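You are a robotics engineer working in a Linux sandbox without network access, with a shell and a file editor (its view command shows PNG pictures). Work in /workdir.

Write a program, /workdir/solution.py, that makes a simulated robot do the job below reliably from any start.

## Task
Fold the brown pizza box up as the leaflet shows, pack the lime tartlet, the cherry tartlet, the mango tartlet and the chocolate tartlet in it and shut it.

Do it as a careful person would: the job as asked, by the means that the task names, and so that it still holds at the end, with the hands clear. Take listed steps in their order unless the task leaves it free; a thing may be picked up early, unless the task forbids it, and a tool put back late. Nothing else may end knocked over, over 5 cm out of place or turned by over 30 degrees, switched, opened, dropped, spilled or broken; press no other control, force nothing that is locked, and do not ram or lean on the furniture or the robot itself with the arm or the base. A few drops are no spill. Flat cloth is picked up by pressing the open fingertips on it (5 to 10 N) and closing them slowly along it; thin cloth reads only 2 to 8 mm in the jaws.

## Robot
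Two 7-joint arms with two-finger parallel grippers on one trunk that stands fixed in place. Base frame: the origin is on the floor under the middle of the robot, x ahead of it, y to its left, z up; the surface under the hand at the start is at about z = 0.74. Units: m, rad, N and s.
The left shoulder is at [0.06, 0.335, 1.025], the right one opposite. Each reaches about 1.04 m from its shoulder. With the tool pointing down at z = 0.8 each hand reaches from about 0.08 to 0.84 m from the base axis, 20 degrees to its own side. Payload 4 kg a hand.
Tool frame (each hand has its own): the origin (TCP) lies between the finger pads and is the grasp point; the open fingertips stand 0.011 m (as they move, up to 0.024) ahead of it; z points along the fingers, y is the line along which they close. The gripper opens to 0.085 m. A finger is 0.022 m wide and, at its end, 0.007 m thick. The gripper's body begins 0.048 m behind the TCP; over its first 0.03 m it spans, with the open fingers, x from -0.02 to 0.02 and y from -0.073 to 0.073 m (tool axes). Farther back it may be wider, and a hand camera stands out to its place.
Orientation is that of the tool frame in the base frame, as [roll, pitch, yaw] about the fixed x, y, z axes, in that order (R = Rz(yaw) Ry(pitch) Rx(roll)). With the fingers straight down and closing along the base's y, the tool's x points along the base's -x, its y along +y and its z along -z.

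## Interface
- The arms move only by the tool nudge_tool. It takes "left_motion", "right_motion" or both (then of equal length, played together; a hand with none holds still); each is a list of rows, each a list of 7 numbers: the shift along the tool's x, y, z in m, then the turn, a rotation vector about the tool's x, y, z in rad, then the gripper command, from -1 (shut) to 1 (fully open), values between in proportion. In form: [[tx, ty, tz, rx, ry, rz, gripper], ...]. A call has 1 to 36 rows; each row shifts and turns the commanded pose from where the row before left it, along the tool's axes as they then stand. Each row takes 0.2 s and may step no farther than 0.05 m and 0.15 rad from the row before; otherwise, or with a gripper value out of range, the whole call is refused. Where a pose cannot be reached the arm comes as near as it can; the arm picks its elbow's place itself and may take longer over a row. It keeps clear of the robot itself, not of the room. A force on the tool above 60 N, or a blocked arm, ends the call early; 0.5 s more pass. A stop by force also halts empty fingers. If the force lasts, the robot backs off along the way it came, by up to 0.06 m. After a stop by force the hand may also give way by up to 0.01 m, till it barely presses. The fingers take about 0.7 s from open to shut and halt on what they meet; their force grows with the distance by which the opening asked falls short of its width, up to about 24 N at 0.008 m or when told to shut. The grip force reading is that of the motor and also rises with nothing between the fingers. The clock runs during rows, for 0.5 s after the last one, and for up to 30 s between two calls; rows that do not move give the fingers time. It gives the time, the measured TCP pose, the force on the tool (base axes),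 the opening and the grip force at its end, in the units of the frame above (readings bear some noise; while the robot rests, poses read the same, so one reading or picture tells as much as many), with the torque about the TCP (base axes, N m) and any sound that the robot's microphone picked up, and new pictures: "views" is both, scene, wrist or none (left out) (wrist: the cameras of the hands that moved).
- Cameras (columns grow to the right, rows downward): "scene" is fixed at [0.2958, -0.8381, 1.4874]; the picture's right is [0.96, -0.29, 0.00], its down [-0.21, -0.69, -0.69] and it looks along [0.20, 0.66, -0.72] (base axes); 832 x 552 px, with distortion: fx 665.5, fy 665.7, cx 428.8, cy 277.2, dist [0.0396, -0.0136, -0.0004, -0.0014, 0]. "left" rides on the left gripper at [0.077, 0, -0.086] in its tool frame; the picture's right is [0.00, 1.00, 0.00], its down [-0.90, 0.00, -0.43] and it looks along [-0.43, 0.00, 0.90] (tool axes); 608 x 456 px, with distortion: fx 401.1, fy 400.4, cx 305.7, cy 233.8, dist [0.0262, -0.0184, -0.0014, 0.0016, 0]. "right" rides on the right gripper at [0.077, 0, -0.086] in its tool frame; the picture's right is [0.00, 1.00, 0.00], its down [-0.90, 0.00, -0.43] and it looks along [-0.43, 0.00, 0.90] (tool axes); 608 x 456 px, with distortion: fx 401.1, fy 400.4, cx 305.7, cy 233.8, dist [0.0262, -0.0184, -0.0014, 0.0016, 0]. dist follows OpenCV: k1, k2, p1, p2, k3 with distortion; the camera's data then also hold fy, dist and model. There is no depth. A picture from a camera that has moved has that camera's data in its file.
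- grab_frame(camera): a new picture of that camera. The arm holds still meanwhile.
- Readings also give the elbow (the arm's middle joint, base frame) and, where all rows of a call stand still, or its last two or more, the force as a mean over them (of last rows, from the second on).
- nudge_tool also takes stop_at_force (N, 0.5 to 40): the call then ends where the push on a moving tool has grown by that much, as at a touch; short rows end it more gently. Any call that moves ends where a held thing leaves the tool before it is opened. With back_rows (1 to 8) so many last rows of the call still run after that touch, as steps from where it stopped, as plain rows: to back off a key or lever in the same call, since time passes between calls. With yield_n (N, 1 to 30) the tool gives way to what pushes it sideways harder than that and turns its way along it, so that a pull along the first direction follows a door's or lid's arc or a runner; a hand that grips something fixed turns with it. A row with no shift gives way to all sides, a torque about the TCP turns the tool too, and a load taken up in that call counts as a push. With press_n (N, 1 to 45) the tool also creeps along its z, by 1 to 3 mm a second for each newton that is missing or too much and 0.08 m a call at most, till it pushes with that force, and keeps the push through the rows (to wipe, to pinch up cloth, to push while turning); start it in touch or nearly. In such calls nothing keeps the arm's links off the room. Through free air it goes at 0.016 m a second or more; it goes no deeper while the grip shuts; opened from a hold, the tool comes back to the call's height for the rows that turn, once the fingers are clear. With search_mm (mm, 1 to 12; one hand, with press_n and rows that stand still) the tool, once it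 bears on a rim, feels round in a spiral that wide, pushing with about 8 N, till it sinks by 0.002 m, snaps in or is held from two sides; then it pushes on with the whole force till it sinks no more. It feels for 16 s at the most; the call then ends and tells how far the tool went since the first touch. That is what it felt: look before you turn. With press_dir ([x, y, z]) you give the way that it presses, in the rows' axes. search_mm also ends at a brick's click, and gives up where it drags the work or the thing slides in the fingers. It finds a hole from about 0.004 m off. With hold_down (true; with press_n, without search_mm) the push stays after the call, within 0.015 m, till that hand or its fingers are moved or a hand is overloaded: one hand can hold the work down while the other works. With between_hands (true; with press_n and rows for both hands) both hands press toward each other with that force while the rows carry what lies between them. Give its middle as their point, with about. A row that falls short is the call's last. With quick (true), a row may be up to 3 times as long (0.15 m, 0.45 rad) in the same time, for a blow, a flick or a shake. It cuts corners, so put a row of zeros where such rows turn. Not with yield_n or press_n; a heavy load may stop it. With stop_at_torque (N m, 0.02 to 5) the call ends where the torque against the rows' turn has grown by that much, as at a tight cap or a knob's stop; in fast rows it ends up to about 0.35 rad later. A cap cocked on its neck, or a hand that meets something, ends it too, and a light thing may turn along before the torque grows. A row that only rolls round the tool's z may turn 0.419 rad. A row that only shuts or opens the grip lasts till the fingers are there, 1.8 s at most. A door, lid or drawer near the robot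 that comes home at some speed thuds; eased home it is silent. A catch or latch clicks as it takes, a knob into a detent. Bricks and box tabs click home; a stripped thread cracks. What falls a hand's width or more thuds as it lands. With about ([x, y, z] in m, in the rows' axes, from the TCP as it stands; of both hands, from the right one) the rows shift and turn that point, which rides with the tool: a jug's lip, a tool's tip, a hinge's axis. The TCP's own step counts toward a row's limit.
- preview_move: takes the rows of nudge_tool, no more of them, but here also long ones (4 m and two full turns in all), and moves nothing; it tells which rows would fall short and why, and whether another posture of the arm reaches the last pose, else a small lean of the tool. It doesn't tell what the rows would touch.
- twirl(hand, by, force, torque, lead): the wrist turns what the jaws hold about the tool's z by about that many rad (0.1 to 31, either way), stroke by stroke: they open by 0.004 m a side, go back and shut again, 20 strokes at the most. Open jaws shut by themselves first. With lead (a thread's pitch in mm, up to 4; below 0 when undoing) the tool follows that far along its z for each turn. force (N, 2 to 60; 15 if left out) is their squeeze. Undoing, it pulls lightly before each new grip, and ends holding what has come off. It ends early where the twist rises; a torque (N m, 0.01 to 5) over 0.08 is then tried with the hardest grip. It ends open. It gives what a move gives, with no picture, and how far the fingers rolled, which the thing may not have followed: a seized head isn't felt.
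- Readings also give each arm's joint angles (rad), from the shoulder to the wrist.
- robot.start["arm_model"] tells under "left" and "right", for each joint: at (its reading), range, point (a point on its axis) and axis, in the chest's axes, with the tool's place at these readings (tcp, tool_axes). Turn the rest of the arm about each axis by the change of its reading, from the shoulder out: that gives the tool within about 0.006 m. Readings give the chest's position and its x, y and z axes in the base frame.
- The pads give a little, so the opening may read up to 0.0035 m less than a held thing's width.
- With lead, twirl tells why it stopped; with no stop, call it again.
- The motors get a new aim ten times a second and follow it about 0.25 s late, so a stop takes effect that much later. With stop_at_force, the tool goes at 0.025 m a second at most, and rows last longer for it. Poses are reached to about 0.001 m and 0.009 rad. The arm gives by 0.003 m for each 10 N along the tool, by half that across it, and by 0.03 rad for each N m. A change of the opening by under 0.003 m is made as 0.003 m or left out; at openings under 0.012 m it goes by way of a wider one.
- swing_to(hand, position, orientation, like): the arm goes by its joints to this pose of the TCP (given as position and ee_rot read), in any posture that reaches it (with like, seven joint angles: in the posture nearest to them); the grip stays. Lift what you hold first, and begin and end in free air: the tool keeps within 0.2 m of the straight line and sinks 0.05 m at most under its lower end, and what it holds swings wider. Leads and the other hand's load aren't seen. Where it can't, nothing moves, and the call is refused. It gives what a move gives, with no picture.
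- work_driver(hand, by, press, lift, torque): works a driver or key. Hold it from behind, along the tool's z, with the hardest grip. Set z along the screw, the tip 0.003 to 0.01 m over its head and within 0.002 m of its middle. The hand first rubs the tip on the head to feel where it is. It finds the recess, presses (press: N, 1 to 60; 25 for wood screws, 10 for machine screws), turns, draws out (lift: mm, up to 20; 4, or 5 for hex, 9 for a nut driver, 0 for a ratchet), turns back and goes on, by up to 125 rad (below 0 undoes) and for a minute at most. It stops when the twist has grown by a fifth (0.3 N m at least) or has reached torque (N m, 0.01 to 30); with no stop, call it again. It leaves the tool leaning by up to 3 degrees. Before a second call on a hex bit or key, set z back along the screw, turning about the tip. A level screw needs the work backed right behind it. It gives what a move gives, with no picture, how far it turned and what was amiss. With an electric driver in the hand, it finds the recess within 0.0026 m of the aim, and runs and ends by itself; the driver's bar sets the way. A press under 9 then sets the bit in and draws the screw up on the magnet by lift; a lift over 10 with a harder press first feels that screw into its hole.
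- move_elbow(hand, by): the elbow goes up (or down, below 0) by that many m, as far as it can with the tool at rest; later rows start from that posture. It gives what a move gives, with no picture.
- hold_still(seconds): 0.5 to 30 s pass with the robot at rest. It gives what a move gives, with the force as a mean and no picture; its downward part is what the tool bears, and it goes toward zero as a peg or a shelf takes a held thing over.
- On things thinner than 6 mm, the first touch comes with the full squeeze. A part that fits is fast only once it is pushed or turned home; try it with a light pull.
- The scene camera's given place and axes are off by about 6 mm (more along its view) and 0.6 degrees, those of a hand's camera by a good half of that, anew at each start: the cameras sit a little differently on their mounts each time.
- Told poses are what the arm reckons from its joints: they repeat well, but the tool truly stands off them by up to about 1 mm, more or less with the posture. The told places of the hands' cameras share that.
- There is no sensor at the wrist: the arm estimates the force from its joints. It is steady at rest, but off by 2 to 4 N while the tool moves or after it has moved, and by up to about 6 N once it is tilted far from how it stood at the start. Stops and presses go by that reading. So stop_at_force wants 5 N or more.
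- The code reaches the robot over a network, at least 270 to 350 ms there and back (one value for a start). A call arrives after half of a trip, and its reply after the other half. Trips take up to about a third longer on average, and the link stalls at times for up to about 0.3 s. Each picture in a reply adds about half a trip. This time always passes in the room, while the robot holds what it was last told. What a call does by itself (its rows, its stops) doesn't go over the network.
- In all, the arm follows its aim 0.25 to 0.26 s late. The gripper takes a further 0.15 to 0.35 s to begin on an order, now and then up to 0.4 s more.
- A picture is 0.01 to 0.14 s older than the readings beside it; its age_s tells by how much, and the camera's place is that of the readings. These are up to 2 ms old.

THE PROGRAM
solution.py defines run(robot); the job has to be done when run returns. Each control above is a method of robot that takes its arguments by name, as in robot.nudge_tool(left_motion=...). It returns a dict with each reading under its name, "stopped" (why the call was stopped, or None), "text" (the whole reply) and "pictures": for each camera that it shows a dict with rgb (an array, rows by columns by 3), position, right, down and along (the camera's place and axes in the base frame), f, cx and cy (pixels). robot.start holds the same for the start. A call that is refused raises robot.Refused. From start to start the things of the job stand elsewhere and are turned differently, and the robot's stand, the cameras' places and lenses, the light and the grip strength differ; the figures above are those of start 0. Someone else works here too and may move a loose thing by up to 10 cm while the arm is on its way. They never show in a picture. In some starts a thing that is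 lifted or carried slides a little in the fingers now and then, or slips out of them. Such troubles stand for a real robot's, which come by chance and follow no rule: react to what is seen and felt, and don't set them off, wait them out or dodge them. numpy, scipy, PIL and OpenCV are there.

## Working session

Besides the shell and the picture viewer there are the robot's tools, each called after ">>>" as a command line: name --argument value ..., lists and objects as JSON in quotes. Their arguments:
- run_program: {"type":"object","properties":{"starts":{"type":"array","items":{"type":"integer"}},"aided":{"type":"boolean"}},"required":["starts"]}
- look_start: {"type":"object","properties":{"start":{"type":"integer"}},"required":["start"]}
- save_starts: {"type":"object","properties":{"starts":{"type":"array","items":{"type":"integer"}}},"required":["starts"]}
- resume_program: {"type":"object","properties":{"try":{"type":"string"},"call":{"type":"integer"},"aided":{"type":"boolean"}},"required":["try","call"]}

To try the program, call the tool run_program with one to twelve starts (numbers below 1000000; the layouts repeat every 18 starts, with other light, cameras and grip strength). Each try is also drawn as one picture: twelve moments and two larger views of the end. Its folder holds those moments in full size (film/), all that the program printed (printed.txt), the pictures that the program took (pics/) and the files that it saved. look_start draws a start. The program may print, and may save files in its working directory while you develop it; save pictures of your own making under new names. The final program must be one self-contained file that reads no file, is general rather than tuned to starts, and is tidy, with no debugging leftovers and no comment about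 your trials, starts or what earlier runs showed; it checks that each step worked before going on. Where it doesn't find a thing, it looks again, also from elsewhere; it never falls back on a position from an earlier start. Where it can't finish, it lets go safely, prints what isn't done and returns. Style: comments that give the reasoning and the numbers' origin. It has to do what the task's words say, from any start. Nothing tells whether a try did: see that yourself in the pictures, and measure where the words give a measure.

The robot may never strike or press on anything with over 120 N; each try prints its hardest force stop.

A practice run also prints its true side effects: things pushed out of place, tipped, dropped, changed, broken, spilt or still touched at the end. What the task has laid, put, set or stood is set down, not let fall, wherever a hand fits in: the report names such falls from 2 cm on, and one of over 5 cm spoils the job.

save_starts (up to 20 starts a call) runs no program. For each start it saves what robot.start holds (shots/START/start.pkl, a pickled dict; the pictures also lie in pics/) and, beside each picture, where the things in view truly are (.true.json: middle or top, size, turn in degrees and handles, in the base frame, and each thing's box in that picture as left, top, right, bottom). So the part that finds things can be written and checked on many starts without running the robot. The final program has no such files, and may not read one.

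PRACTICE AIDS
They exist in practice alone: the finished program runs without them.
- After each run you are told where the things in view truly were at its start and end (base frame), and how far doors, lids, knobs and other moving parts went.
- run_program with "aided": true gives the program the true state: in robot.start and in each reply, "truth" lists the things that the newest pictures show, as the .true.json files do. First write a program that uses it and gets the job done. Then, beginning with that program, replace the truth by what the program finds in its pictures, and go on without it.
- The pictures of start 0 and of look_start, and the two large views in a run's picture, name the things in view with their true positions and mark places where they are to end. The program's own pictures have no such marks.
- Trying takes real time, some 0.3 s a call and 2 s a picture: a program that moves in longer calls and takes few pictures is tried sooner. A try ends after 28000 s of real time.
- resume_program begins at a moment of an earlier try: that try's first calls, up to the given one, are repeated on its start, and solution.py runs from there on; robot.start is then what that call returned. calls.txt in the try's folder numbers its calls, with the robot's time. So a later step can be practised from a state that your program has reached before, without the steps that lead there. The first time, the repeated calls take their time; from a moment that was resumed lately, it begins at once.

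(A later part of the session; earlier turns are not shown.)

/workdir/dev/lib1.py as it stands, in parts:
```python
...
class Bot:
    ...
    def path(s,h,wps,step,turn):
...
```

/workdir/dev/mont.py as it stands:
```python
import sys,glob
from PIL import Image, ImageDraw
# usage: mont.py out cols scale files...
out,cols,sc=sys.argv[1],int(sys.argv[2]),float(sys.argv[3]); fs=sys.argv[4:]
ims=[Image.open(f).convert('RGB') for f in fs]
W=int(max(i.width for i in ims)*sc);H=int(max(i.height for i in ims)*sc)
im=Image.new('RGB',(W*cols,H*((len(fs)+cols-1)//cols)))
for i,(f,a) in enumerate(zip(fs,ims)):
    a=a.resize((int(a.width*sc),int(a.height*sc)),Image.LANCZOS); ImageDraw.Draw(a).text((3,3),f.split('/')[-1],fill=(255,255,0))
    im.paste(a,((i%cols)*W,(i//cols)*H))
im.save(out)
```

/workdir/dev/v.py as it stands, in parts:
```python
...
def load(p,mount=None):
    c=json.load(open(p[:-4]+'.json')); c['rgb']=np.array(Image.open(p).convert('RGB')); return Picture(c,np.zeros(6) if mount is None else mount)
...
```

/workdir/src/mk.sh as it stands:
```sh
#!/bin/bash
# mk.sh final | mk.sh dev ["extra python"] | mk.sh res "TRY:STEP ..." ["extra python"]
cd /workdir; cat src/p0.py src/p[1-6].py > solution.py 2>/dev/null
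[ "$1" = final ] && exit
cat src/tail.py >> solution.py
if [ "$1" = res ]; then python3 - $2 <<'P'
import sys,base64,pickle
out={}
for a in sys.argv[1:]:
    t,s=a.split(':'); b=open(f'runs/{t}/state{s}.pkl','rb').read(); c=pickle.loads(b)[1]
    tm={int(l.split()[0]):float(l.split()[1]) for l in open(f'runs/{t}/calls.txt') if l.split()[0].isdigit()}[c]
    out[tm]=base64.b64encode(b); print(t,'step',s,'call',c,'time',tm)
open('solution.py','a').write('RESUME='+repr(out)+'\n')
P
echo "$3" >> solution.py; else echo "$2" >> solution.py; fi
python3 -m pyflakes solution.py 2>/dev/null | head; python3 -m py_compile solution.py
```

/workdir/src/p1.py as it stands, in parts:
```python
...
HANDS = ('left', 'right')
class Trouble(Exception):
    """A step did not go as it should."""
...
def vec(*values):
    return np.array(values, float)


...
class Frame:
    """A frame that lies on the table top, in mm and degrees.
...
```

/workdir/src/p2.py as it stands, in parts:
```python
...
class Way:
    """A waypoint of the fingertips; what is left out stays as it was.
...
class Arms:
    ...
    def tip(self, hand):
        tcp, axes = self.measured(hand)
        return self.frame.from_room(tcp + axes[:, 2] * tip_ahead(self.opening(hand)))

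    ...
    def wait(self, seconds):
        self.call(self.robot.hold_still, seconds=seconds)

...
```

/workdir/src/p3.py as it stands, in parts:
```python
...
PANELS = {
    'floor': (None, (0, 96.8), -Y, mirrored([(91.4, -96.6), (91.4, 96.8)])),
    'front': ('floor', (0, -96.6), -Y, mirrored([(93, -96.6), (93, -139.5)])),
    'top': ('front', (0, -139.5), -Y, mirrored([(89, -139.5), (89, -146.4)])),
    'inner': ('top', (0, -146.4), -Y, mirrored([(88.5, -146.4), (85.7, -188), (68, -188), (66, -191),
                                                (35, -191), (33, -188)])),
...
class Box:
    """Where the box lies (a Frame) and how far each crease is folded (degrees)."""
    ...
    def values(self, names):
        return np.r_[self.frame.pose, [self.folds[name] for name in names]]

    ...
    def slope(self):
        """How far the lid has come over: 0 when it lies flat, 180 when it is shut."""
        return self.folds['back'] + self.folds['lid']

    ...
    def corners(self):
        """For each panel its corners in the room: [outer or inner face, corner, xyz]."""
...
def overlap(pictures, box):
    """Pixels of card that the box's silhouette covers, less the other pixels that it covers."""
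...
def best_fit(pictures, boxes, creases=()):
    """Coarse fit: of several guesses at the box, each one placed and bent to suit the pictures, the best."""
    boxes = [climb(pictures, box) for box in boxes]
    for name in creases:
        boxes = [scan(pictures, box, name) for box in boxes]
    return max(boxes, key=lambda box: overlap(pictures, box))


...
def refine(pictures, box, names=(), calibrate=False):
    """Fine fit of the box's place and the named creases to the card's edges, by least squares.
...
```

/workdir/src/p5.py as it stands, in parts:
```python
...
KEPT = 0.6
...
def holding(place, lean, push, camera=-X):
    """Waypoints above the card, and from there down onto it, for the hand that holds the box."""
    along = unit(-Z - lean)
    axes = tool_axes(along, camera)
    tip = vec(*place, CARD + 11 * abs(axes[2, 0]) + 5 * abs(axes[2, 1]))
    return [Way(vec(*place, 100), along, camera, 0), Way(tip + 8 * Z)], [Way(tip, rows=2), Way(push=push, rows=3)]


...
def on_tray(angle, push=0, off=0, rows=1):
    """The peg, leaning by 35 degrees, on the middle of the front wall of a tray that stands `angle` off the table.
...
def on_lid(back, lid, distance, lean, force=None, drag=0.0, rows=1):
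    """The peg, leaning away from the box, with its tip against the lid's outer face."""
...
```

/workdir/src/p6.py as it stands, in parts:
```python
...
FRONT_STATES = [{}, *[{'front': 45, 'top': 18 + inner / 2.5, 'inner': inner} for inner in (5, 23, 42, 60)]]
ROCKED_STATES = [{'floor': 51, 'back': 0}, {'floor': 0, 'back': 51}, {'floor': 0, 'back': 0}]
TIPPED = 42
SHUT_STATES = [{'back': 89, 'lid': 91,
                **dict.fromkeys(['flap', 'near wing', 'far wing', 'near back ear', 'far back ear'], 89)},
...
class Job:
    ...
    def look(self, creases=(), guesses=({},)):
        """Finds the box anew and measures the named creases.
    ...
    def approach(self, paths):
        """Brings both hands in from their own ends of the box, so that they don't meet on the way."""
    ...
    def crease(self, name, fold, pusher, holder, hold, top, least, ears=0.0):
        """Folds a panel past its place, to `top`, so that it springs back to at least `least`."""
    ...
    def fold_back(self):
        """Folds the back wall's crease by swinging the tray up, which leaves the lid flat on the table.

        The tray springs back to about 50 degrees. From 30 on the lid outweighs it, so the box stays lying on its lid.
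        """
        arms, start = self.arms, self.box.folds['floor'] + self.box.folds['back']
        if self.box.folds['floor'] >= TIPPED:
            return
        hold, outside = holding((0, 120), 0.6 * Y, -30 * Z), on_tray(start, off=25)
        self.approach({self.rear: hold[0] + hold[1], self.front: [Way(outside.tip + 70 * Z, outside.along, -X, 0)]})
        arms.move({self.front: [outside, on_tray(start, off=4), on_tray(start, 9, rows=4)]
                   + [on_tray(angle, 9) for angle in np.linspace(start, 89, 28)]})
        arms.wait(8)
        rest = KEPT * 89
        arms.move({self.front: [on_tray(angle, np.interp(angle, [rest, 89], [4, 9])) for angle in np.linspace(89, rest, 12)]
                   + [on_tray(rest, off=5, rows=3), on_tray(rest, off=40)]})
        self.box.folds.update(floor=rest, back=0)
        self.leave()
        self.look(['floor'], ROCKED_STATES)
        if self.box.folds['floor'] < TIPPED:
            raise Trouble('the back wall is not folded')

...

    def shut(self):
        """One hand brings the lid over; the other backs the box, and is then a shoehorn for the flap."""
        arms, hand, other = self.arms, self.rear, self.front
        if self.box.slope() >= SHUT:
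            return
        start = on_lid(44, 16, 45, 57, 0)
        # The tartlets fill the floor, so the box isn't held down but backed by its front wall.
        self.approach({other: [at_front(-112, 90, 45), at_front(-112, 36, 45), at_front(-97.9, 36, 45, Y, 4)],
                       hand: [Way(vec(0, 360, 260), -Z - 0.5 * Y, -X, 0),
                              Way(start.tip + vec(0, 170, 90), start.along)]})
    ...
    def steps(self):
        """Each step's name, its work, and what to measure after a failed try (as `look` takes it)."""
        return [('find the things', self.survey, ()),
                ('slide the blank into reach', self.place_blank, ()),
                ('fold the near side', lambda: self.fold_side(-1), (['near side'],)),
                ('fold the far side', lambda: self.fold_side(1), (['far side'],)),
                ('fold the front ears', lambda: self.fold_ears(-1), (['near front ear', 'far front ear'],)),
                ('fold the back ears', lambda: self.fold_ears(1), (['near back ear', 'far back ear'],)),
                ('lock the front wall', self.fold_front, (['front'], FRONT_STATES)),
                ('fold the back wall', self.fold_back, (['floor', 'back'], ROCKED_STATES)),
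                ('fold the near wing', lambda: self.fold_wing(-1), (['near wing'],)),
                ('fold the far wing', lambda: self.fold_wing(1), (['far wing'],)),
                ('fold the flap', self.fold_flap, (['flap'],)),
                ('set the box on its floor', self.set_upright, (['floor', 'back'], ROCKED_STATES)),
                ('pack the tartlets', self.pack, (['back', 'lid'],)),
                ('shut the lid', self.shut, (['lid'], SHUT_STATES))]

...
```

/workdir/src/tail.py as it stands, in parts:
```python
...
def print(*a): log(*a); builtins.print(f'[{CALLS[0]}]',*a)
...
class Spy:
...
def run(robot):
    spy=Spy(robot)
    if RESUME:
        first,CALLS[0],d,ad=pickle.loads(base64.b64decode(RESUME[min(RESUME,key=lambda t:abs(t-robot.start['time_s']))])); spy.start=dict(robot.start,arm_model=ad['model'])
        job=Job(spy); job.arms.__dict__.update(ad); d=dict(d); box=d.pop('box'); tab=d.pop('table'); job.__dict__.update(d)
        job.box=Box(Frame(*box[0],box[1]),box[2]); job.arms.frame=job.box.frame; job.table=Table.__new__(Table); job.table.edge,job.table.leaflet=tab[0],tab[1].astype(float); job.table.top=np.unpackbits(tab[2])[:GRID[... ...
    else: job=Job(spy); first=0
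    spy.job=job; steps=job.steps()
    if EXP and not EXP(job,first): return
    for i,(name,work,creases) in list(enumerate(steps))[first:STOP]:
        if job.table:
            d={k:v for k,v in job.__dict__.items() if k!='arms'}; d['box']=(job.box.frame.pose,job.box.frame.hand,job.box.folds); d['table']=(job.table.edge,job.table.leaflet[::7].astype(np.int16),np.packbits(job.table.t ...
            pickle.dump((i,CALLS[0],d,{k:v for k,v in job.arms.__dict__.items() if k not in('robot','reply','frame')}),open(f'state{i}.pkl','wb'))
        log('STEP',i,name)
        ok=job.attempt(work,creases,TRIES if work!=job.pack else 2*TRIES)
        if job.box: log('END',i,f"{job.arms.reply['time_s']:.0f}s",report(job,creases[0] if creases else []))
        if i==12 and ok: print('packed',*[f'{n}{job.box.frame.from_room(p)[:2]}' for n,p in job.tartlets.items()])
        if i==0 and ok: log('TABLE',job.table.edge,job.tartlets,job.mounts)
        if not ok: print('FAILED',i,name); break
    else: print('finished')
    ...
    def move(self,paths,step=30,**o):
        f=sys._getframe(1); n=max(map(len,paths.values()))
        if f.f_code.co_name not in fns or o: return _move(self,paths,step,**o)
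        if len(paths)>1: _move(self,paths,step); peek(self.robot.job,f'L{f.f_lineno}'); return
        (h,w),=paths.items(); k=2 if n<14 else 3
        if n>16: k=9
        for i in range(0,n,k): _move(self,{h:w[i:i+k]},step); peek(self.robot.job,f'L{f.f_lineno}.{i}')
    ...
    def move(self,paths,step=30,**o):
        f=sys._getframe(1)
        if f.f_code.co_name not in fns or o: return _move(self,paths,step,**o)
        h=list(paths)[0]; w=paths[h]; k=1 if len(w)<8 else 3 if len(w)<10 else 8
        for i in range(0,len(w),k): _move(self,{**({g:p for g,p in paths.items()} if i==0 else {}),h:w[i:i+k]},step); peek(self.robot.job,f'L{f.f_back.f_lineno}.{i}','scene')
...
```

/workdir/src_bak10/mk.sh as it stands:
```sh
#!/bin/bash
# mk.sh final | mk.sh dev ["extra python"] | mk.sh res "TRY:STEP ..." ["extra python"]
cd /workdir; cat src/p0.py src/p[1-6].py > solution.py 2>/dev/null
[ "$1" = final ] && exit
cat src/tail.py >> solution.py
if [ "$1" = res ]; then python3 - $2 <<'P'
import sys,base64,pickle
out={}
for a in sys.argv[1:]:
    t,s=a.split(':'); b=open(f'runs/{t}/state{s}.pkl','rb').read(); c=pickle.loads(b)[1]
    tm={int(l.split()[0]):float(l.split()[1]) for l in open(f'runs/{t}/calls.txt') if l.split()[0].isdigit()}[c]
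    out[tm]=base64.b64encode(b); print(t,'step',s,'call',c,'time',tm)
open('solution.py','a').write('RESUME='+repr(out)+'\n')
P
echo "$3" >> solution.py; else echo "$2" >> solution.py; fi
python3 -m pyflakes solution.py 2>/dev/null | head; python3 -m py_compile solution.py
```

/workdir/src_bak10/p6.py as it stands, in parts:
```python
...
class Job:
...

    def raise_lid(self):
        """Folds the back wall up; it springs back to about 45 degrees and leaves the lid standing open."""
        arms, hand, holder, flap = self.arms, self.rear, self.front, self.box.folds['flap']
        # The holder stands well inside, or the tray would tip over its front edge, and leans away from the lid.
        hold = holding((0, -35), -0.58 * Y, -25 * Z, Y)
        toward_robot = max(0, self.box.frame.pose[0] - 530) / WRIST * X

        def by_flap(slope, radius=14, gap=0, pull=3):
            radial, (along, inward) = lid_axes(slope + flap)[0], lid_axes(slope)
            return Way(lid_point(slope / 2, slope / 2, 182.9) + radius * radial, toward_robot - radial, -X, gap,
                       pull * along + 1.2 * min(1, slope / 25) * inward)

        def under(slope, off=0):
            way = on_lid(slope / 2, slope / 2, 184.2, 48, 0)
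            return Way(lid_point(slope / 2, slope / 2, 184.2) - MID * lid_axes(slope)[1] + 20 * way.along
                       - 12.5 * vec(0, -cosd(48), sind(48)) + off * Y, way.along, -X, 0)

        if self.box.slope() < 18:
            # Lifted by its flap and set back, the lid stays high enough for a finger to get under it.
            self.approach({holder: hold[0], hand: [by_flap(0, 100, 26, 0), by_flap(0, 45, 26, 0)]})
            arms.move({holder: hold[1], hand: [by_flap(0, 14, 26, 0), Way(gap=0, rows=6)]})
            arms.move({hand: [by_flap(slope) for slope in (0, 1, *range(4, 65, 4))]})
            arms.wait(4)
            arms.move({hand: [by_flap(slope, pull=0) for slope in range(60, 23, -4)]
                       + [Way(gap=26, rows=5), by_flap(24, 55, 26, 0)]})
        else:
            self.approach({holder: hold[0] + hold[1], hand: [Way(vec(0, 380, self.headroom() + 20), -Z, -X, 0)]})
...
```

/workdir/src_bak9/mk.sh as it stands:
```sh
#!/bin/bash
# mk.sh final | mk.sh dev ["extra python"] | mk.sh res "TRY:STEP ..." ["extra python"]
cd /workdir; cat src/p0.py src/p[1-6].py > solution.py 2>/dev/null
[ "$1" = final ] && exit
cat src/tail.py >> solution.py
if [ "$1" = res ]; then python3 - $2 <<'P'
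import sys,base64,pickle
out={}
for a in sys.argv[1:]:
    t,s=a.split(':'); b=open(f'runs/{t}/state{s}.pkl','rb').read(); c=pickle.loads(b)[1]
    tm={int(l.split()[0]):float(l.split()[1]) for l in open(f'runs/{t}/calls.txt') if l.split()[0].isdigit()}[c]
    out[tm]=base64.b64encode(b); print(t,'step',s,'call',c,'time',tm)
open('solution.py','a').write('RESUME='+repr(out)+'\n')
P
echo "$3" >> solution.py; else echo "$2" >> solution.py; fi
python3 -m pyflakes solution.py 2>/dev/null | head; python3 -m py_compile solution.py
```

```bash
cd /workdir; cut -c1-260 runs/086_start37/log.txt; ls runs/086_start37/pics | tail -30
```

```text
[78] STEP 7 fold the back wall
[79] 297s approach<fold_back:1057 l[ -0.6 119.9 120.3] F[-0.9 -0.7 -0.9] r[   0.2 -130.2  113.3] F[-0.5  0.7 -1. ]
[80] 300s approach<fold_back:1058 l[  0.2 120.1   3.1] F[ -0.3  -0.3 -29. ] r[  -0.6 -128.8   94.6] F[-0.9  1.5  0. ]
[81] 303s fold_back<attempt:1268 l[  0.1 120.1   3.1] F[ -0.1  -0.2 -28.9] r[ -0.8 -83.8  79.5] F[-1.7  5.5  0.1]
[82]   PEEK L1268.0 fw=90.6 iw=88.0 ls=90.0 rs=90.0 wt=91.1 [0.6 6.2]
[83] 306s fold_back<attempt:1268 l[  0.1 120.2   3.1] F[ -0.2  -0.3 -29.1] r[ -1.  -20.4 157.3] F[-1.9  5.7 -3. ]
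[84]   PEEK L1268.9 fw=90.6 iw=88.0 ls=89.8 rs=89.6 wt=91.1 [-0.4 32.2]
[85] 310s fold_back<attempt:1268 l[  0.1 120.2   3.1] F[ -0.1  -0.4 -29.1] r[ -0.7  70.7 196. ] F[-0.1  4.5 -2.8]
[86]   PEEK L1268.18 bw=75.7 fw=90.2 iw=88.0 ls=89.8 rs=89.6 wt=91.1 [-1.4 74.2]
[87] 312s fold_back<attempt:1268 l[  0.1 120.2   3.1] F[ -0.2  -0.3 -29.2] r[ -0.7 116.1 198.2] F[-1.5  1.9 -4.6]
[88]   PEEK L1268.27 bw=89.1 fw=90.0 iw=88.0 ls=89.8 rs=89.6 wt=91.1 [-2.4 97.2]
[89] 321s fold_back<attempt:1270 l[  0.  120.2   3.1] F[ -0.2  -0.5 -29.1] r[ -0.8 116.2 198.1] F[-1.9  1.7 -5. ]
[90] 322s fold_back<attempt:1272 l[  0.  120.2   3.1] F[ -0.2  -0.6 -29.3] r[ -1.1  94.1 198.7] F[-0.9  2.2 -5.4]
[91]   PEEK L1272.0 fw=89.8 iw=88.0 ls=89.8 rs=89.6 wt=91.0 [-2.4 86.2]
[92] 324s fold_back<attempt:1272 l[  0.  120.2   3.1] F[ -0.2  -0.4 -29.1] r[ -1.   61.  194.6] F[-2.1  2.1 -3.6]
[93]   PEEK L1272.3 bw=72.8 fw=89.3 iw=88.0 ls=89.8 rs=89.6 wt=91.0 [-1.4 70.2]
[94] 326s fold_back<attempt:1272 l[  0.  120.2   3.1] F[ -0.   -0.8 -29.3] r[ -1.2  29.7 185.2] F[-0.3  3.  -2.9]
[95]   PEEK L1272.6 bw=63.2 fw=89.3 iw=88.0 ls=89.8 rs=89.6 wt=91.0 [-1.4 55.2]
[96] 328s fold_back<attempt:1272 l[  0.  120.2   3.1] F[ -0.1  -0.6 -29.3] r[ -1.2  -0.9 170.6] F[-0.4  3.2 -4.2]
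[97]   PEEK L1272.9 bw=53.3 fw=89.4 iw=88.0 ls=89.8 rs=89.6 wt=91.0 [-0.4 40.2]
[98] 331s fold_back<attempt:1272 l[  0.1 120.3   3.1] F[ -0.1  -0.6 -29.3] r[ -0.6 -25.2 203.4] F[-1.1  1.   0.4]
[99]   PEEK L1272.12 bw=35.6 fw=89.3 iw=88.0 ls=89.8 rs=89.6 wt=91.0 [-0.4 20.2]
[100] 334s leave<fold_back:1068 l[  0.4 162.8 224.4] F[ 0.8 -0.6 -0.8] r[ -1.2 -67.4 222.9] F[-1.7  0.1 -2.1]
[101] 338s shoot<shoot_box:750 l[495.1 107.4 320.2] F[-1.3 -0.4 -1.1] r[ 504.8 -230.   239.3] F[ 0.6  0.2 -0.7]
[101]   refine 0.34 [ 502.2 -140.7    1.7] {'floor': np.float64(49.2)}
[102] 342s shoot<shoot_box:750 l[496.7  65.8 369.6] F[-1.1 -0.1 -0.9] r[ 505.3 -271.1  289.8] F[-1.4  1.8 -1.2]
[102]   refine 0.47 [500.  -61.1   1.8] {'floor': np.float64(18.4)}
[103] 346s shoot<shoot_box:750 l[493.2 146.3 320.5] F[-1.2  0.4 -0.8] r[ 504.4 -190.8  240.1] F[-0.8  1.5 -1.3]
[103]   refine 0.46 [500.8 -87.3   1.7] {'floor': np.float64(28.3)}
[103]   LOOK box[500.  -61.1   1.8] err[-1.  19.9] yaw2.0 floor=0.0/None bias2.4 | bw=35.6 fw=89.3 iw=88.0 lbe=84.8 ls=89.8 rbe=84.6 rs=89.6 wt=91.0
[103]   trouble: the box does not look as it should
[103] END 7 346s box[500.  -61.1   1.8] err[-1.  19.9] yaw2.0 floor=0.0/None back=51.0/35.6
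[103] FAILED 7 fold the back wall
112_scene.json
112_scene.png
114_scene.json
114_scene.png
116_scene.json
116_scene.png
118_scene.json
118_scene.png
121_scene.json
121_scene.png
123_scene.json
123_scene.png
125_scene.json
125_scene.png
127_scene.json
127_scene.png
129_scene.json
129_scene.png
131_left.json
131_left.png
131_right.json
131_right.png
132_left.json
132_left.png
132_right.json
132_right.png
133_left.json
133_left.png
133_right.json
133_right.png
```

View /workdir/runs/086_start37/film.png

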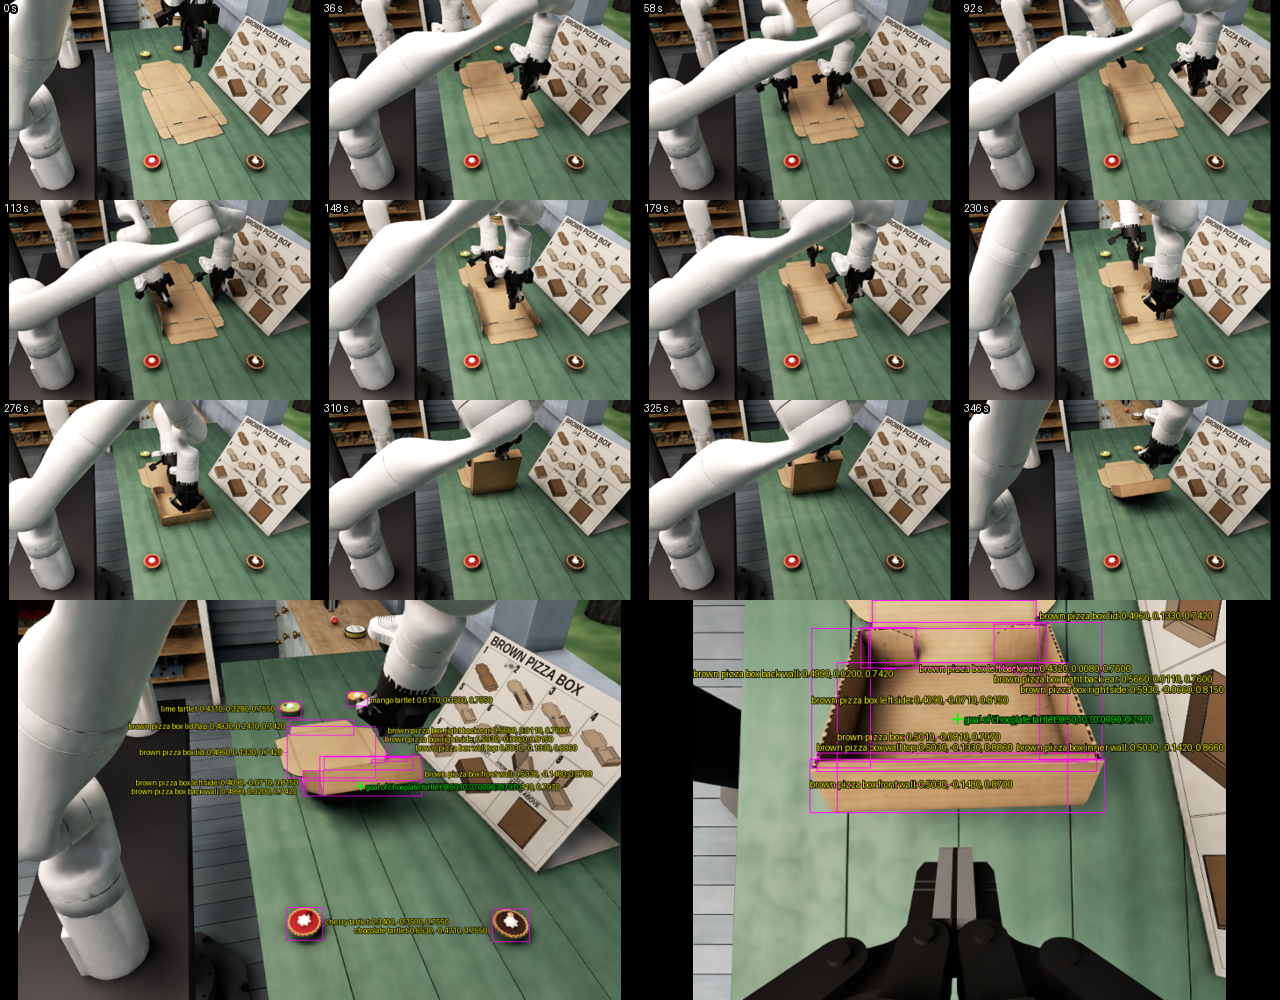

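```bash
cd /workdir; python3 dev/mont.py /tmp/m.png 2 1 runs/086_start37/pics/131_{left,right}.png; cat dev/v.py; cat dev/t14.py | head -40
```

```text
import sys,json,time,glob
sys.path.insert(0,'/workdir/dev')
exec(''.join(open(f'/workdir/src/p{i}.py').read() for i in (1,2,3)))
from PIL import Image
np.set_printoptions(precision=1,suppress=True,linewidth=170)
def load(p,mount=None):
    c=json.load(open(p[:-4]+'.json')); c['rgb']=np.array(Image.open(p).convert('RGB')); return Picture(c,np.zeros(6) if mount is None else mount)
def draw(p,box,reach=4):
    im=np.array(p.data['rgb']).copy(); im[~p.clear]//=2
    pts=rim(box)[0]; index,face,normal,found=match_edges(p,box,reach); px=p.project(pts[face,index]); e=found-np.sum(px*normal,1)
    for q,n,d in zip(px,normal,e):
        c=(255,0,0) if not abs(d)<2 else (0,0,255)
        cv2.circle(im,tuple(np.rint(q*16).astype(int)),20,c,-1,cv2.LINE_AA,4)
        if np.isfinite(d): cv2.line(im,tuple(np.rint(q*16).astype(int)),tuple(np.rint((q+n*d*10)*16).astype(int)),(255,255,255),1,cv2.LINE_AA,4)
    return im
def sheet(ims,cols,out,sc=1):
    while len(ims)%cols: ims.append(np.zeros_like(ims[0]))
    im=np.vstack([np.hstack(ims[i:i+cols]) for i in range(0,len(ims),cols)]); Image.fromarray(cv2.resize(im,None,fx=sc,fy=sc,interpolation=cv2.INTER_AREA)).save(out)
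def true_pose(T):
    # panel centres along the box's axis give the yaw more finely than the rounded figure
    c=in_mm(T['box']['centre']); yaw=T['box']['yaw']
    if 'lid flap' in T and 'inner wall' in T and abs(T['lid flap']['now'])<1 and abs(T['inner wall']['now'])<1:
        d=in_mm(T['lid flap']['pivot'])-in_mm(T['inner wall']['pivot']); yaw=np.degrees(np.arctan2(-d[0],d[1]))
    return vec(c[0],c[1],(yaw+90)%180-90)
import sys,pickle; sys.path.insert(0,'/workdir/dev'); from v import *
LOCK={'front': 89.5, 'top': 85, 'inner': 94,**dict.fromkeys(['near side', 'far side', 'near front ear', 'far front ear'], 89)}
G=[LOCK]+[{'front': 50, 'top': top, 'inner': inner} for top, inner in ((0, 0), (20, 5), (27, 23), (33, 42),(42, 58))]
for st,d,n,note in [a.split(':') for a in sys.argv[1:]]:
    _,c,s,_=pickle.load(open(f'runs/{st}/state6.pkl','rb')); pose,hand,folds=s['box']
    P=[load(f'runs/{d}/pics/{n}_{h}.png',s['mounts'][h]) for h in HANDS]; print(d,n,note); t=time.time()
    for g in G:
        b,o=climb(P,Box(Frame(*pose,hand),{**folds,**g})); b=scan(P,b,'front'); o2=overlap(P,b); f=b.folds['front']; b,sh=refine(P,b,['front'])
        print('  ',g['top'],g['inner'],'climb',o,'scan',f,o2,'refined',b.values(['front']),round(sh,2),overlap(P,b))
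    print(time.time()-t)
```

View /tmp/m.png

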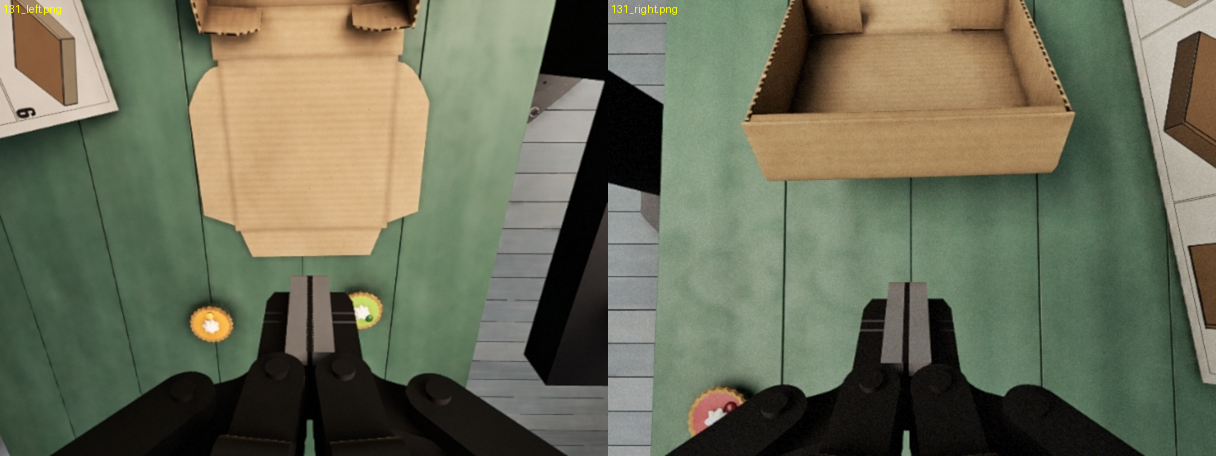

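```bash
cd /workdir; cat > dev/t15.py <<'E'
import sys,pickle; sys.path.insert(0,'/workdir/dev'); from v import *
_,c,s,_=pickle.load(open('runs/085_start37/state7.pkl','rb')); pose,hand,folds=s['box']; print(pose)
P=[load(f'runs/086_start37/pics/131_{h}.png',s['mounts'][h]) for h in HANDS]
for g in (20,26,30,34,38,42,46,51):
    t=time.time(); b=best_fit(P,[Box(Frame(*pose,hand),{**folds,'floor':g})],['floor']); o=overlap(P,b); v=b.values(['floor']); b,sh=refine(P,b,['floor'])
    print(g,v,o,'refined',b.values(['floor']),round(sh,2),round(time.time()-t,2))
E
python3 dev/t15.py
```

```text
[ 501.4 -100.2    1.7]
20 [499.4 -68.2   1.7  20. ] 94252 refined [500.9 -97.2   1.7  33.4] 0.97 0.49
26 [501.4 -80.2   1.7  26. ] 98509 refined [500.9 -97.6   1.7  33.6] 0.99 0.45
30 [501.4 -90.2   1.7  30. ] 101903 refined [500.8 -97.7   1.7  33.6] 0.99 0.49
34 [501.4 -98.2   1.7  34. ] 104762 refined [500.8 -97.7   1.7  33.6] 0.99 0.47
38 [ 501.4 -108.2    1.7   38. ] 100993 refined [500.8 -97.7   1.7  33.6] 0.99 0.49
42 [ 501.4 -118.2    1.7   42. ] 96191 refined [500.9 -98.2   1.7  33.8] 0.98 0.56
46 [ 503.4 -130.2    1.7   46. ] 91435 refined [ 501.6 -108.2    1.7   37.8] 0.49 0.66
51 [ 501.4 -146.2    1.7   51. ] 86435 refined [ 502.2 -140.7    1.7   49.2] 0.34 0.59
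```

```bash
cd /workdir; python3 - <<'P'
def sub(f,a,b):
    s=open(f).read(); assert s.count(a)==1,(f,a,s.count(a)); open(f,'w').write(s.replace(a,b))
f='src/p6.py'
sub(f,"""        rest = KEPT * 89
        arms.move({self.front: [on_tray(angle, np.interp(angle, [rest, 89], [4, 9])) for angle in np.linspace(89, rest, 12)]
""","""        rest = 40
        arms.move({self.front: [on_tray(angle, np.interp(angle, [rest, 70], [3, 9])) for angle in range(88, rest, -2)]
""")
sub(f,"""ROCKED_STATES = [{'floor': 51, 'back': 0}, {'floor': 0, 'back': 51}, {'floor': 0, 'back': 0}]
TIPPED = 42
""","""ROCKED_STATES = [{'floor': 34, 'back': 0}, {'floor': 46, 'back': 0}, {'floor': 0, 'back': 40}, {'floor': 0, 'back': 0}]
RAISED_STATES = [{'back': 43, 'lid': 15}, {'back': 40, 'lid': 0}]
TIPPED = 33
""")
sub(f,"""    def shut(self):
""",'''    def raise_lid(self):
        """Starts the lid's crease. From a slope of 55 degrees a finger can shut the lid without lifting the box."""
        arms, hand, holder, back = self.arms, self.rear, self.front, self.box.folds['back']
        # The holder stands well inside, or the tray would tip over its front edge, and leans away from the lid.
        hold, start = holding((0, -35), -0.58 * Y, -25 * Z, Y), on_lid(back - 8, 0, 160, 60, 0)
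        self.approach({holder: hold[0] + hold[1], hand: [Way(start.tip + vec(0, 90, 90), start.along, -X, 0)]})
        course = lambda parts, force: [on_lid(back + 15 * min(2 * part, 1), 34 * part, 160, 60 - 20 * part, force)
                                       for part in parts]
        arms.move({hand: [Way(start.tip + 70 * Y), start] + course(np.linspace(0, 1, 15), None)}, step=20)
        arms.wait(6)
        arms.move({hand: course(np.linspace(1, 0, 15), 0) + [start, Way(start.tip + 70 * Y),
                                                              Way(start.tip + vec(0, 100, 140))]}, step=20)
        arms.move({holder: [Way(arms.tip(holder) + 3 * Z, rows=2), Way(arms.tip(holder) + 100 * Z)]})
        self.look(['back', 'lid'], RAISED_STATES)
        if self.box.slope() < 50:
            raise Trouble('the lid is not up')

    def shut(self):
''')
sub(f,"""                ('pack the tartlets',""","""                ('raise the lid', self.raise_lid, (['back', 'lid'], RAISED_STATES)),
                ('pack the tartlets',""")
sub('src/tail.py',"if i==12 and ok","if work==job.pack and ok")
P
src/mk.sh res "085_start37:7" "STOP=13; TRIES=1; trace('raise_lid','set_upright')"
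```

```text
085_start37 step 7 call 78 time 293.0
```

>>> resume_program --try "085_start37" --call 78 --aided true

```text
start 37: the program ran to its end; ended at 560 s after 80 calls; force stops 0; side effects: none; picture: runs/087_start37/film.png
truly, at the start (base frame, m): brown pizza box middle [0.507, -0.097, 0.741], turned 6.0 degrees; lime tartlet middle [0.431, 0.328, 0.755], turned 153.0 degrees; brown pizza box inside top [0.507, -0.095, 0.743], turned 6.0 degrees; cherry tartlet middle [0.34, -0.35, 0.755], turned 63.0 degrees; mango tartlet middle [0.617, 0.35, 0.755], turned -73.0 degrees; chocolate tartlet middle [0.653, -0.421, 0.755], turned 80.0 degrees; brown pizza box lid middle [0.483, 0.133, 0.741], turned to 0.0 degrees (shut 90.0, open 0.0); brown pizza box lid flap middle [0.472, 0.241, 0.741], turned to 0.0 degrees (shut 90.0, open 0.0); brown pizza box right lid wing middle [0.586, 0.147, 0.741], turned to 0.0 degrees (shut 90.0, open 0.0); brown pizza box left lid wing middle [0.38, 0.125, 0.741], turned to 0.0 degrees (shut 90.0, open 0.0); brown pizza box back wall middle [0.495, 0.021, 0.741], turned to -0.0 degrees (shut 90.0, open 0.0); brown pizza box right back ear middle [0.607, 0.032, 0.741], turned to 0.0 degrees (shut 90.0, open 0.0); brown pizza box left back ear middle [0.383, 0.008, 0.741], turned to 0.0 degrees (shut 90.0, open 0.0); brown pizza box inner wall middle [0.525, -0.264, 0.741], turned to 0.0 degrees (shut 90.0, open 0.0); brown pizza box wall top middle [0.522, -0.239, 0.741], turned to 0.0 degrees (shut 90.0, open 0.0); brown pizza box left front ear middle [0.407, -0.228, 0.741], turned to -0.0 degrees (shut 90.0, open 0.0)
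truly, at the end (base frame, m): brown pizza box middle [0.504, -0.099, 0.741], turned 2.0 degrees; lime tartlet middle [0.431, 0.328, 0.755], turned 153.0 degrees; brown pizza box inside top [0.504, -0.097, 0.743], turned 2.0 degrees; cherry tartlet middle [0.34, -0.35, 0.755], turned 63.0 degrees; mango tartlet middle [0.617, 0.35, 0.755], turned -73.0 degrees; chocolate tartlet middle [0.653, -0.421, 0.755], turned 80.0 degrees; brown pizza box lid flap middle [0.494, 0.17, 0.901], turned to 58.1 degrees (shut 90.0, open 0.0); brown pizza box wall top middle [0.507, -0.192, 0.784], turned to 90.9 degrees (shut 90.0, open 0.0); brown pizza box front wall middle [0.507, -0.196, 0.763], turned to 89.3 degrees (shut 90.0, open 0.0); brown pizza box inner wall middle [0.507, -0.189, 0.763], turned to 88.1 degrees (shut 90.0, open 0.0); brown pizza box left lid wing middle [0.412, 0.091, 0.841], turned to 95.1 degrees (shut 90.0, open 0.0); brown pizza box lid middle [0.497, 0.102, 0.827], turned to -0.3 degrees (shut 90.0, open 0.0); brown pizza box right lid wing middle [0.583, 0.097, 0.841], turned to 94.7 degrees (shut 90.0, open 0.0); brown pizza box left side middle [0.412, -0.102, 0.763], turned to 89.6 degrees (shut 90.0, open 0.0); brown pizza box right side middle [0.595, -0.096, 0.763], turned to 89.4 degrees (shut 90.0, open 0.0); brown pizza box back wall middle [0.5, 0.014, 0.755], turned to 39.4 degrees (shut 90.0, open 0.0)
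truly, parts that move: brown pizza box lid turns from 90 (shut) to 0 (open) degrees: 0 at the start, -2.1 to 4.4 on the way, -0.3 at the end; brown pizza box lid flap turns from 90 (shut) to 0 (open) degrees: 0 at the start, 0 to 114.2 on the way, 58.1 at the end; brown pizza box right lid wing turns from 90 (shut) to 0 (open) degrees: 0 at the start, 0 to 158.8 on the way, 94.7 at the end; brown pizza box left lid wing turns from 90 (shut) to 0 (open) degrees: 0 at the start, 0 to 159.2 on the way, 95.1 at the end; brown pizza box back wall turns from 90 (shut) to 0 (open) degrees: -0 at the start, -0 to 89.2 on the way, 39.4 at the end; brown pizza box right back ear turns from 90 (shut) to 0 (open) degrees: 0 at the start, 0 to 89.5 on the way, 84.9 at the end; brown pizza box left back ear turns from 90 (shut) to 0 (open) degrees: 0 at the start, 0 to 89.5 on the way, 85.1 at the end; brown pizza box inner wall turns from 90 (shut) to 0 (open) degrees: 0 at the start, 0 to 88.1 on the way, 88.1 at the end
[158]   trouble: the lid is not up
[158] FAILED 12 raise the lid
```

```bash
cd /workdir; grep -E "STEP|LOOK|refine|END|PEEK|set_upright|raise_lid|stopped|heard" runs/087_start37/log.txt | sed 's/np.float64//g; s/fw=8[0-9.]* iw=[0-9.]* //; s/ls=89.[0-9] //; s/rs=89.[0-9] //' | cut -c1-220
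```

```text
[78] STEP 7 fold the back wall
[85]   refine 0.98 [500.9 -97.6   1.7] {'floor': (34.8)}
[85]   LOOK box[500.9 -97.6   1.7] err[ -0.1 -17.6] yaw2.0 floor=34.8/None bias2.4 | bw=36.8 lbe=85.0 rbe=84.8 wt=91.0
[85] END 7 330s box[500.9 -97.6   1.7] err[ -0.1 -17.6] yaw2.0 floor=34.8/None back=0.0/36.8
[85] STEP 8 fold the near wing
[101]   refine 0.97 [500.9 -99.2   1.6] {'near wing': (93.6)}
[101]   LOOK box[500.9 -99.2   1.6] err[ -0.1 -18.2] yaw2.0 near wing=93.6/95.2 bias2.4 | bw=36.1 lbe=84.8 llw=95.2 rbe=84.6 wt=91.0
[101] END 8 388s box[500.9 -99.2   1.6] err[ -0.1 -18.2] yaw2.0 near wing=93.6/95.2
[101] STEP 9 fold the far wing
[116]   refine 0.81 [ 501.1 -100.9    1.7] {'far wing': (93.1)}
[116]   LOOK box[ 501.1 -100.9    1.7] err[  0.1 -19.9] yaw2.0 far wing=93.1/94.8 bias2.4 | lbe=84.7 llw=95.1 rbe=84.5 rlw=94.8 wt=91.0
[116] END 9 444s box[ 501.1 -100.9    1.7] err[  0.1 -19.9] yaw2.0 far wing=93.1/94.8
[116] STEP 10 fold the flap
[130]   refine 0.86 [ 501.  -101.7    1.7] {'flap': (58.4)}
[130]   LOOK box[ 501.  -101.7    1.7] err[  0.  -19.7] yaw2.0 flap=58.4/None bias2.4 | lbe=84.6 llw=95.1 rbe=84.4 rlw=94.7 wt=90.9
[130] END 10 495s box[ 501.  -101.7    1.7] err[  0.  -19.7] yaw2.0 flap=58.4/None
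[130] STEP 11 set the box on its floor
[131] 500s set_upright<attempt:1296 l[ -0.3 345.3  39.5] F[ 0.1  1.1 -1. ] g25.9/0.0 r[  -0.1 -132.3  239.9] F[-1.6  1.4 -0.3]
[132] 503s set_upright<attempt:1297 l[  0.8 329.1  13.2] F[ 0.   1.4 -0.9] g2.9/23.8 r[  -0.2 -132.3  239.8] F[-1.4  1.3 -0.5]
[133]   PEEK L1297.0 bw=34.6 lbe=84.5 llw=95.1 lf=58.2 rbe=84.2 rlw=94.7 wt=90.9 [-0.  18.7]
[134] 506s set_upright<attempt:1299 l[  0.3 320.8  66.1] F[-1.  -0.4 -1. ] g2.9/24.3 r[  -0.3 -132.2  239.9] F[-1.6  1.6 -2.2]
[135]   PEEK L1299.0 bw=32.6 lbe=84.3 llw=95.1 lf=58.4 rbe=84.0 rlw=94.7 wt=90.9 [1.  7.7]
[136] 509s set_upright<attempt:1299 l[  0.7 296.5 121.9] F[-0.4  0.2 -1.2] g2.9/24.2 r[  -0.2 -132.3  239.8] F[-2.4  0.7 -0.7]
[137]   PEEK L1299.9 bw=30.8 lbe=84.3 llw=95.1 l=-2.1 lf=58.6 rbe=83.9 rlw=94.7 wt=90.9 [3.  2.7]
[138] 511s set_upright<attempt:1299 l[  0.4 280.9 143.9] F[-0.3 -1.3 -1. ] g2.9/23.9 r[  -0.2 -132.2  239.9] F[-2.1  1.1 -1.3]
[139]   PEEK L1299.18 bw=36.0 lbe=84.7 llw=95.1 lf=58.4 rbe=84.5 rlw=94.7 wt=90.9 [3.  2.7]
[140] 514s set_upright<attempt:1302 l[  0.3 281.2 144.3] F[-0.4 -1.3 -1.1] g25.9/0.1 r[  -0.2 -132.2  239.8] F[-2.3  1.1 -1.3]
[141]   PEEK L1302.0 bw=36.2 lbe=84.7 llw=95.1 lf=58.1 rbe=84.5 rlw=94.7 wt=90.9 [3.  2.7]
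[142] 516s set_upright<attempt:1303 l[  0.6 279.1 185.4] F[-1.8 -1.5 -0.5] g25.9/0.0 r[  -0.3 -132.2  239.9] F[-2.2  1.1 -1.4]
[143]   PEEK L1303.0 bw=36.2 lbe=84.7 llw=95.1 lf=58.1 rbe=84.5 rlw=94.7 wt=90.9 [3.  2.7]
[144]   refine 0.97 [ 503.2 -100.6    2.2] {'back': (34.2), 'lid': (0.3)}
[144]   LOOK box[ 503.2 -100.6    2.2] err[-0.8 -1.6] yaw2.0 back=34.2/36.2 lid=0.3/-1.5 bias2.4 | bw=36.2 llw=95.1 lf=58.1 rlw=94.7 wt=90.9
[144] END 11 520s box[ 503.2 -100.6    2.2] err[-0.8 -1.6] yaw2.0 floor=0.0/None back=34.2/36.2
[144] STEP 12 raise the lid
[145] 527s approach<raise_lid:1058 l[  0.2 376.  203.7] F[ 1.1  0.8 -2. ] r[ -0.1 -35.2 203.9] F[-0.7  2.7  0.6]
[146] 530s approach<raise_lid:1059 l[ -0.4 375.5 169.3] F[ 1.1  0.2 -0.4] r[ -0.2 -33.9   7.8] F[ -0.4   0.3 -25.5]
[147] 534s raise_lid<attempt:1317 l[  0.1 208.2 166.9] F[ 0.1 -0.1 -0.6] r[ -0.1 -34.    7.8] F[ -0.5   0.3 -25.6]
[148]   PEEK L1317.0 bw=57.1 llw=95.1 lf=58.1 rlw=94.7 wt=90.9 [0.8 1.6]
[149] 537s raise_lid<attempt:1317 l[  0.2 149.4 188.5] F[ 0.3 -0.7  0.6] r[ -0.1 -34.    7.8] F[ -0.5   0.1 -25.5]
[150]   PEEK L1317.9 bw=72.9 llw=95.1 l=4.4 lf=58.1 rlw=94.7 wt=90.9 [0.8 1.6]
[151] 545s raise_lid<attempt:1318 l[ -0.2 149.7 188.7] F[ 0.3 -0.8  0.5] r[  0.  -34.    7.8] F[ -0.7   0.3 -25.6]
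[152] 547s raise_lid<attempt:1319 l[ -0.4 208.8 165.9] F[ 0.9  0.7 -0.3] r[ -0.  -34.1   7.8] F[ -1.7   0.7 -25.6]
[153]   PEEK L1319.0 bw=56.5 llw=95.1 l=2.2 lf=58.1 rlw=94.7 wt=90.9 [0.8 1.6]
[154] 553s raise_lid<attempt:1319 l[ -0.2 386.1 219.2] F[ 0.6  0.2 -1.1] r[ -0.  -34.1   7.8] F[ -1.7   0.4 -25.3]
[155]   PEEK L1319.9 bw=39.5 lbe=85.2 lf=58.1 rbe=84.9 wt=90.9 [0.8 1.6]
[156] 555s raise_lid<attempt:1321 l[  0.1 385.9 218.9] F[ 0.5  0.1 -1. ] r[  0.  -33.3 108.7] F[-0.3  1.7  0.3]
[157]   PEEK L1321.0 bw=39.4 lbe=85.1 lf=58.1 rbe=84.9 wt=90.9 [0.8 1.6]
[158]   refine 0.97 [ 503.4 -100.7    2.1] {'back': (37.7), 'lid': (1.0)}
[158]   LOOK box[ 503.4 -100.7    2.1] err[-0.6 -1.7] yaw2.0 back=37.7/39.4 lid=1.0/-0.3 bias2.4 | bw=39.4 llw=95.1 lf=58.1 rlw=94.7 wt=90.9
[158] END 12 560s box[ 503.4 -100.7    2.1] err[-0.6 -1.7] yaw2.0 back=37.7/39.4 lid=1.0/-0.3
```

View /workdir/runs/087_start37/film.png

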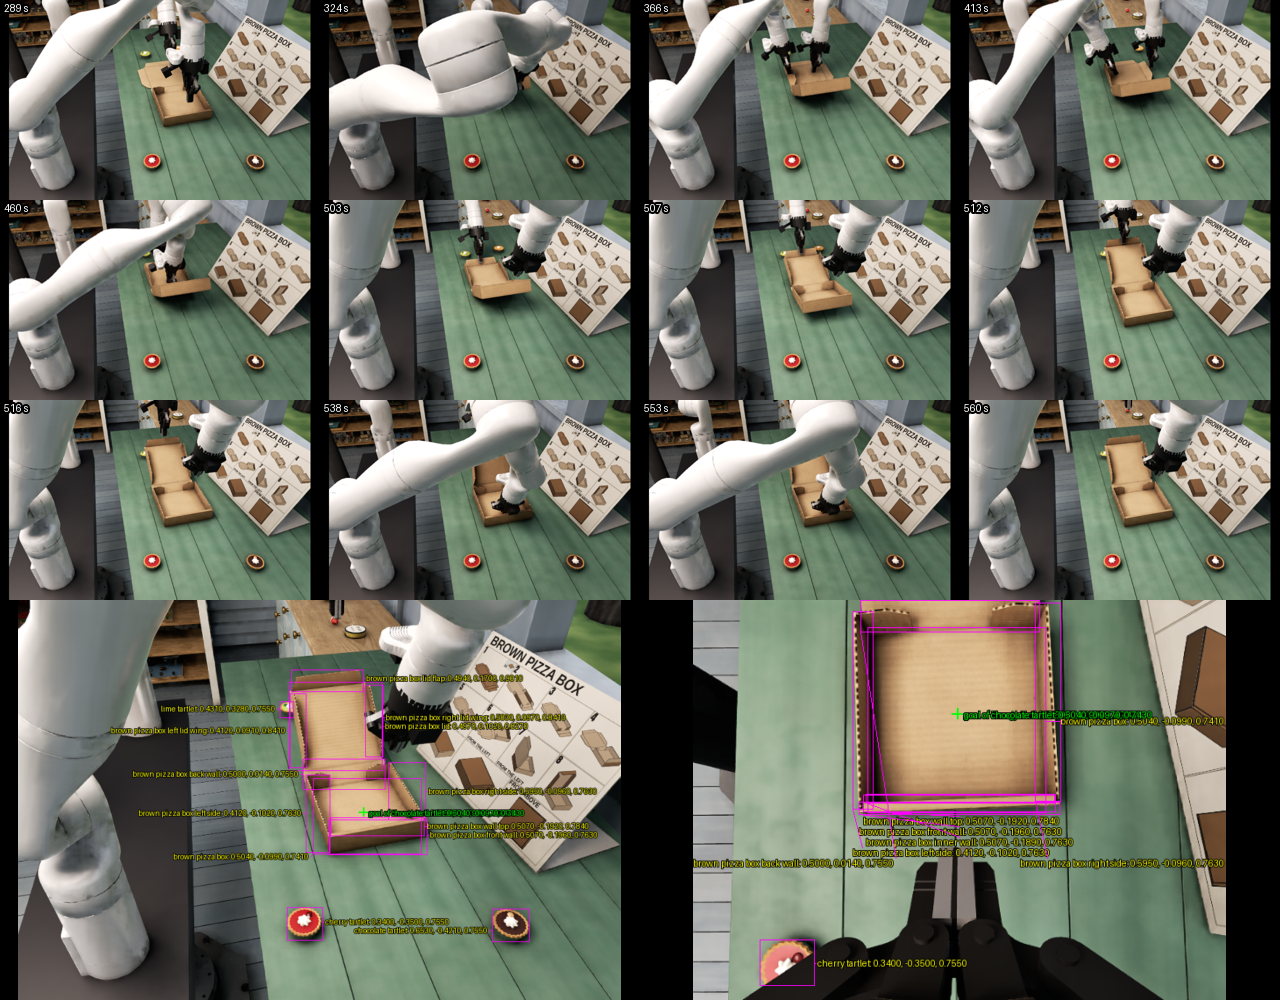

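```bash
cd /workdir; cat > dev/t16.py <<'E'
import sys; sys.path.insert(0,'/workdir/dev'); from v import *
L={'front':89.3,'top':91,'inner':88,'near side':90,'far side':90,'near front ear':89,'far front ear':89,'near back ear':85,'far back ear':85}
def mom(f):
    b=Box(Frame(),{**dict.fromkeys(PANELS,0.),**L,**f}); M=A=0
    for c in b.corners():
        p=c.mean(0)
        n=np.cross(p[1]-p[0],p[2]-p[1]); n/=np.linalg.norm(n)
        for i in range(1,len(p)-1):
            a=np.cross(p[i]-p[0],p[i+1]-p[0])@n/2; A+=a; M+=a*((p[0]+p[i]+p[i+1])[1]/3-96.8)
    return M/A
for a in (24,28,30,32,34,36): print(a,round(mom({'floor':a}),1),round(mom({'floor':a,'flap':58,'near wing':95,'far wing':95}),1))
E
python3 dev/t16.py
python3 - <<'P'
def sub(f,a,b):
    s=open(f).read(); assert s.count(a)==1,(f,a,s.count(a)); open(f,'w').write(s.replace(a,b))
f='src/p6.py'
sub(f,"""        course = lambda parts, force: [on_lid(back + 15 * min(2 * part, 1), 34 * part, 160, 60 - 20 * part, force)
                                       for part in parts]
        arms.move({hand: [Way(start.tip + 70 * Y), start] + course(np.linspace(0, 1, 15), None)}, step=20)
        arms.wait(6)
        arms.move({hand: course(np.linspace(1, 0, 15), 0) + [start, Way(start.tip + 70 * Y),
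                                                              Way(start.tip + vec(0, 100, 140))]}, step=20)
""","""        # The back wall's crease is soft by now, so the lid's only folds once that wall has come to its stop.
        def course(force, least):
            return [on_lid(min(slope - least, 90), max(slope - 90, least), 160, np.interp(slope, [40, 125], [60, 20]),
                           force) for slope in np.linspace(back + least, 125, 22)]

        arms.move({hand: [Way(start.tip + 70 * Y), start] + course(None, 0)}, step=20)
        arms.wait(6)
        arms.move({hand: course(0, 12)[::-1] + [Way(start.tip + vec(0, 70, 30)), Way(start.tip + vec(0, 100, 140))]},
                  step=20)
""")
P
src/mk.sh res "087_start37:12" "TRIES=1; trace('raise_lid')"; cat runs/087_start37/calls.txt | sed -n '1,3p;64,70p' | cut -c1-120
```

```text
24 -4.1 -4.4
28 -1.6 -1.9
30 -0.2 -0.6
32 1.2 0.9
34 2.7 2.4
36 4.2 3.9
087_start37 step 12 call 144 time 520.1
1 2.2 s nudge_tool
2 11.0 s nudge_tool
3 15.8 s nudge_tool
64 244.2 s nudge_tool
65 250.9 s nudge_tool
66 253.1 s nudge_tool
67 260.6 s nudge_tool
68 263.7 s nudge_tool
69 267.3 s nudge_tool
70 269.7 s nudge_tool
```

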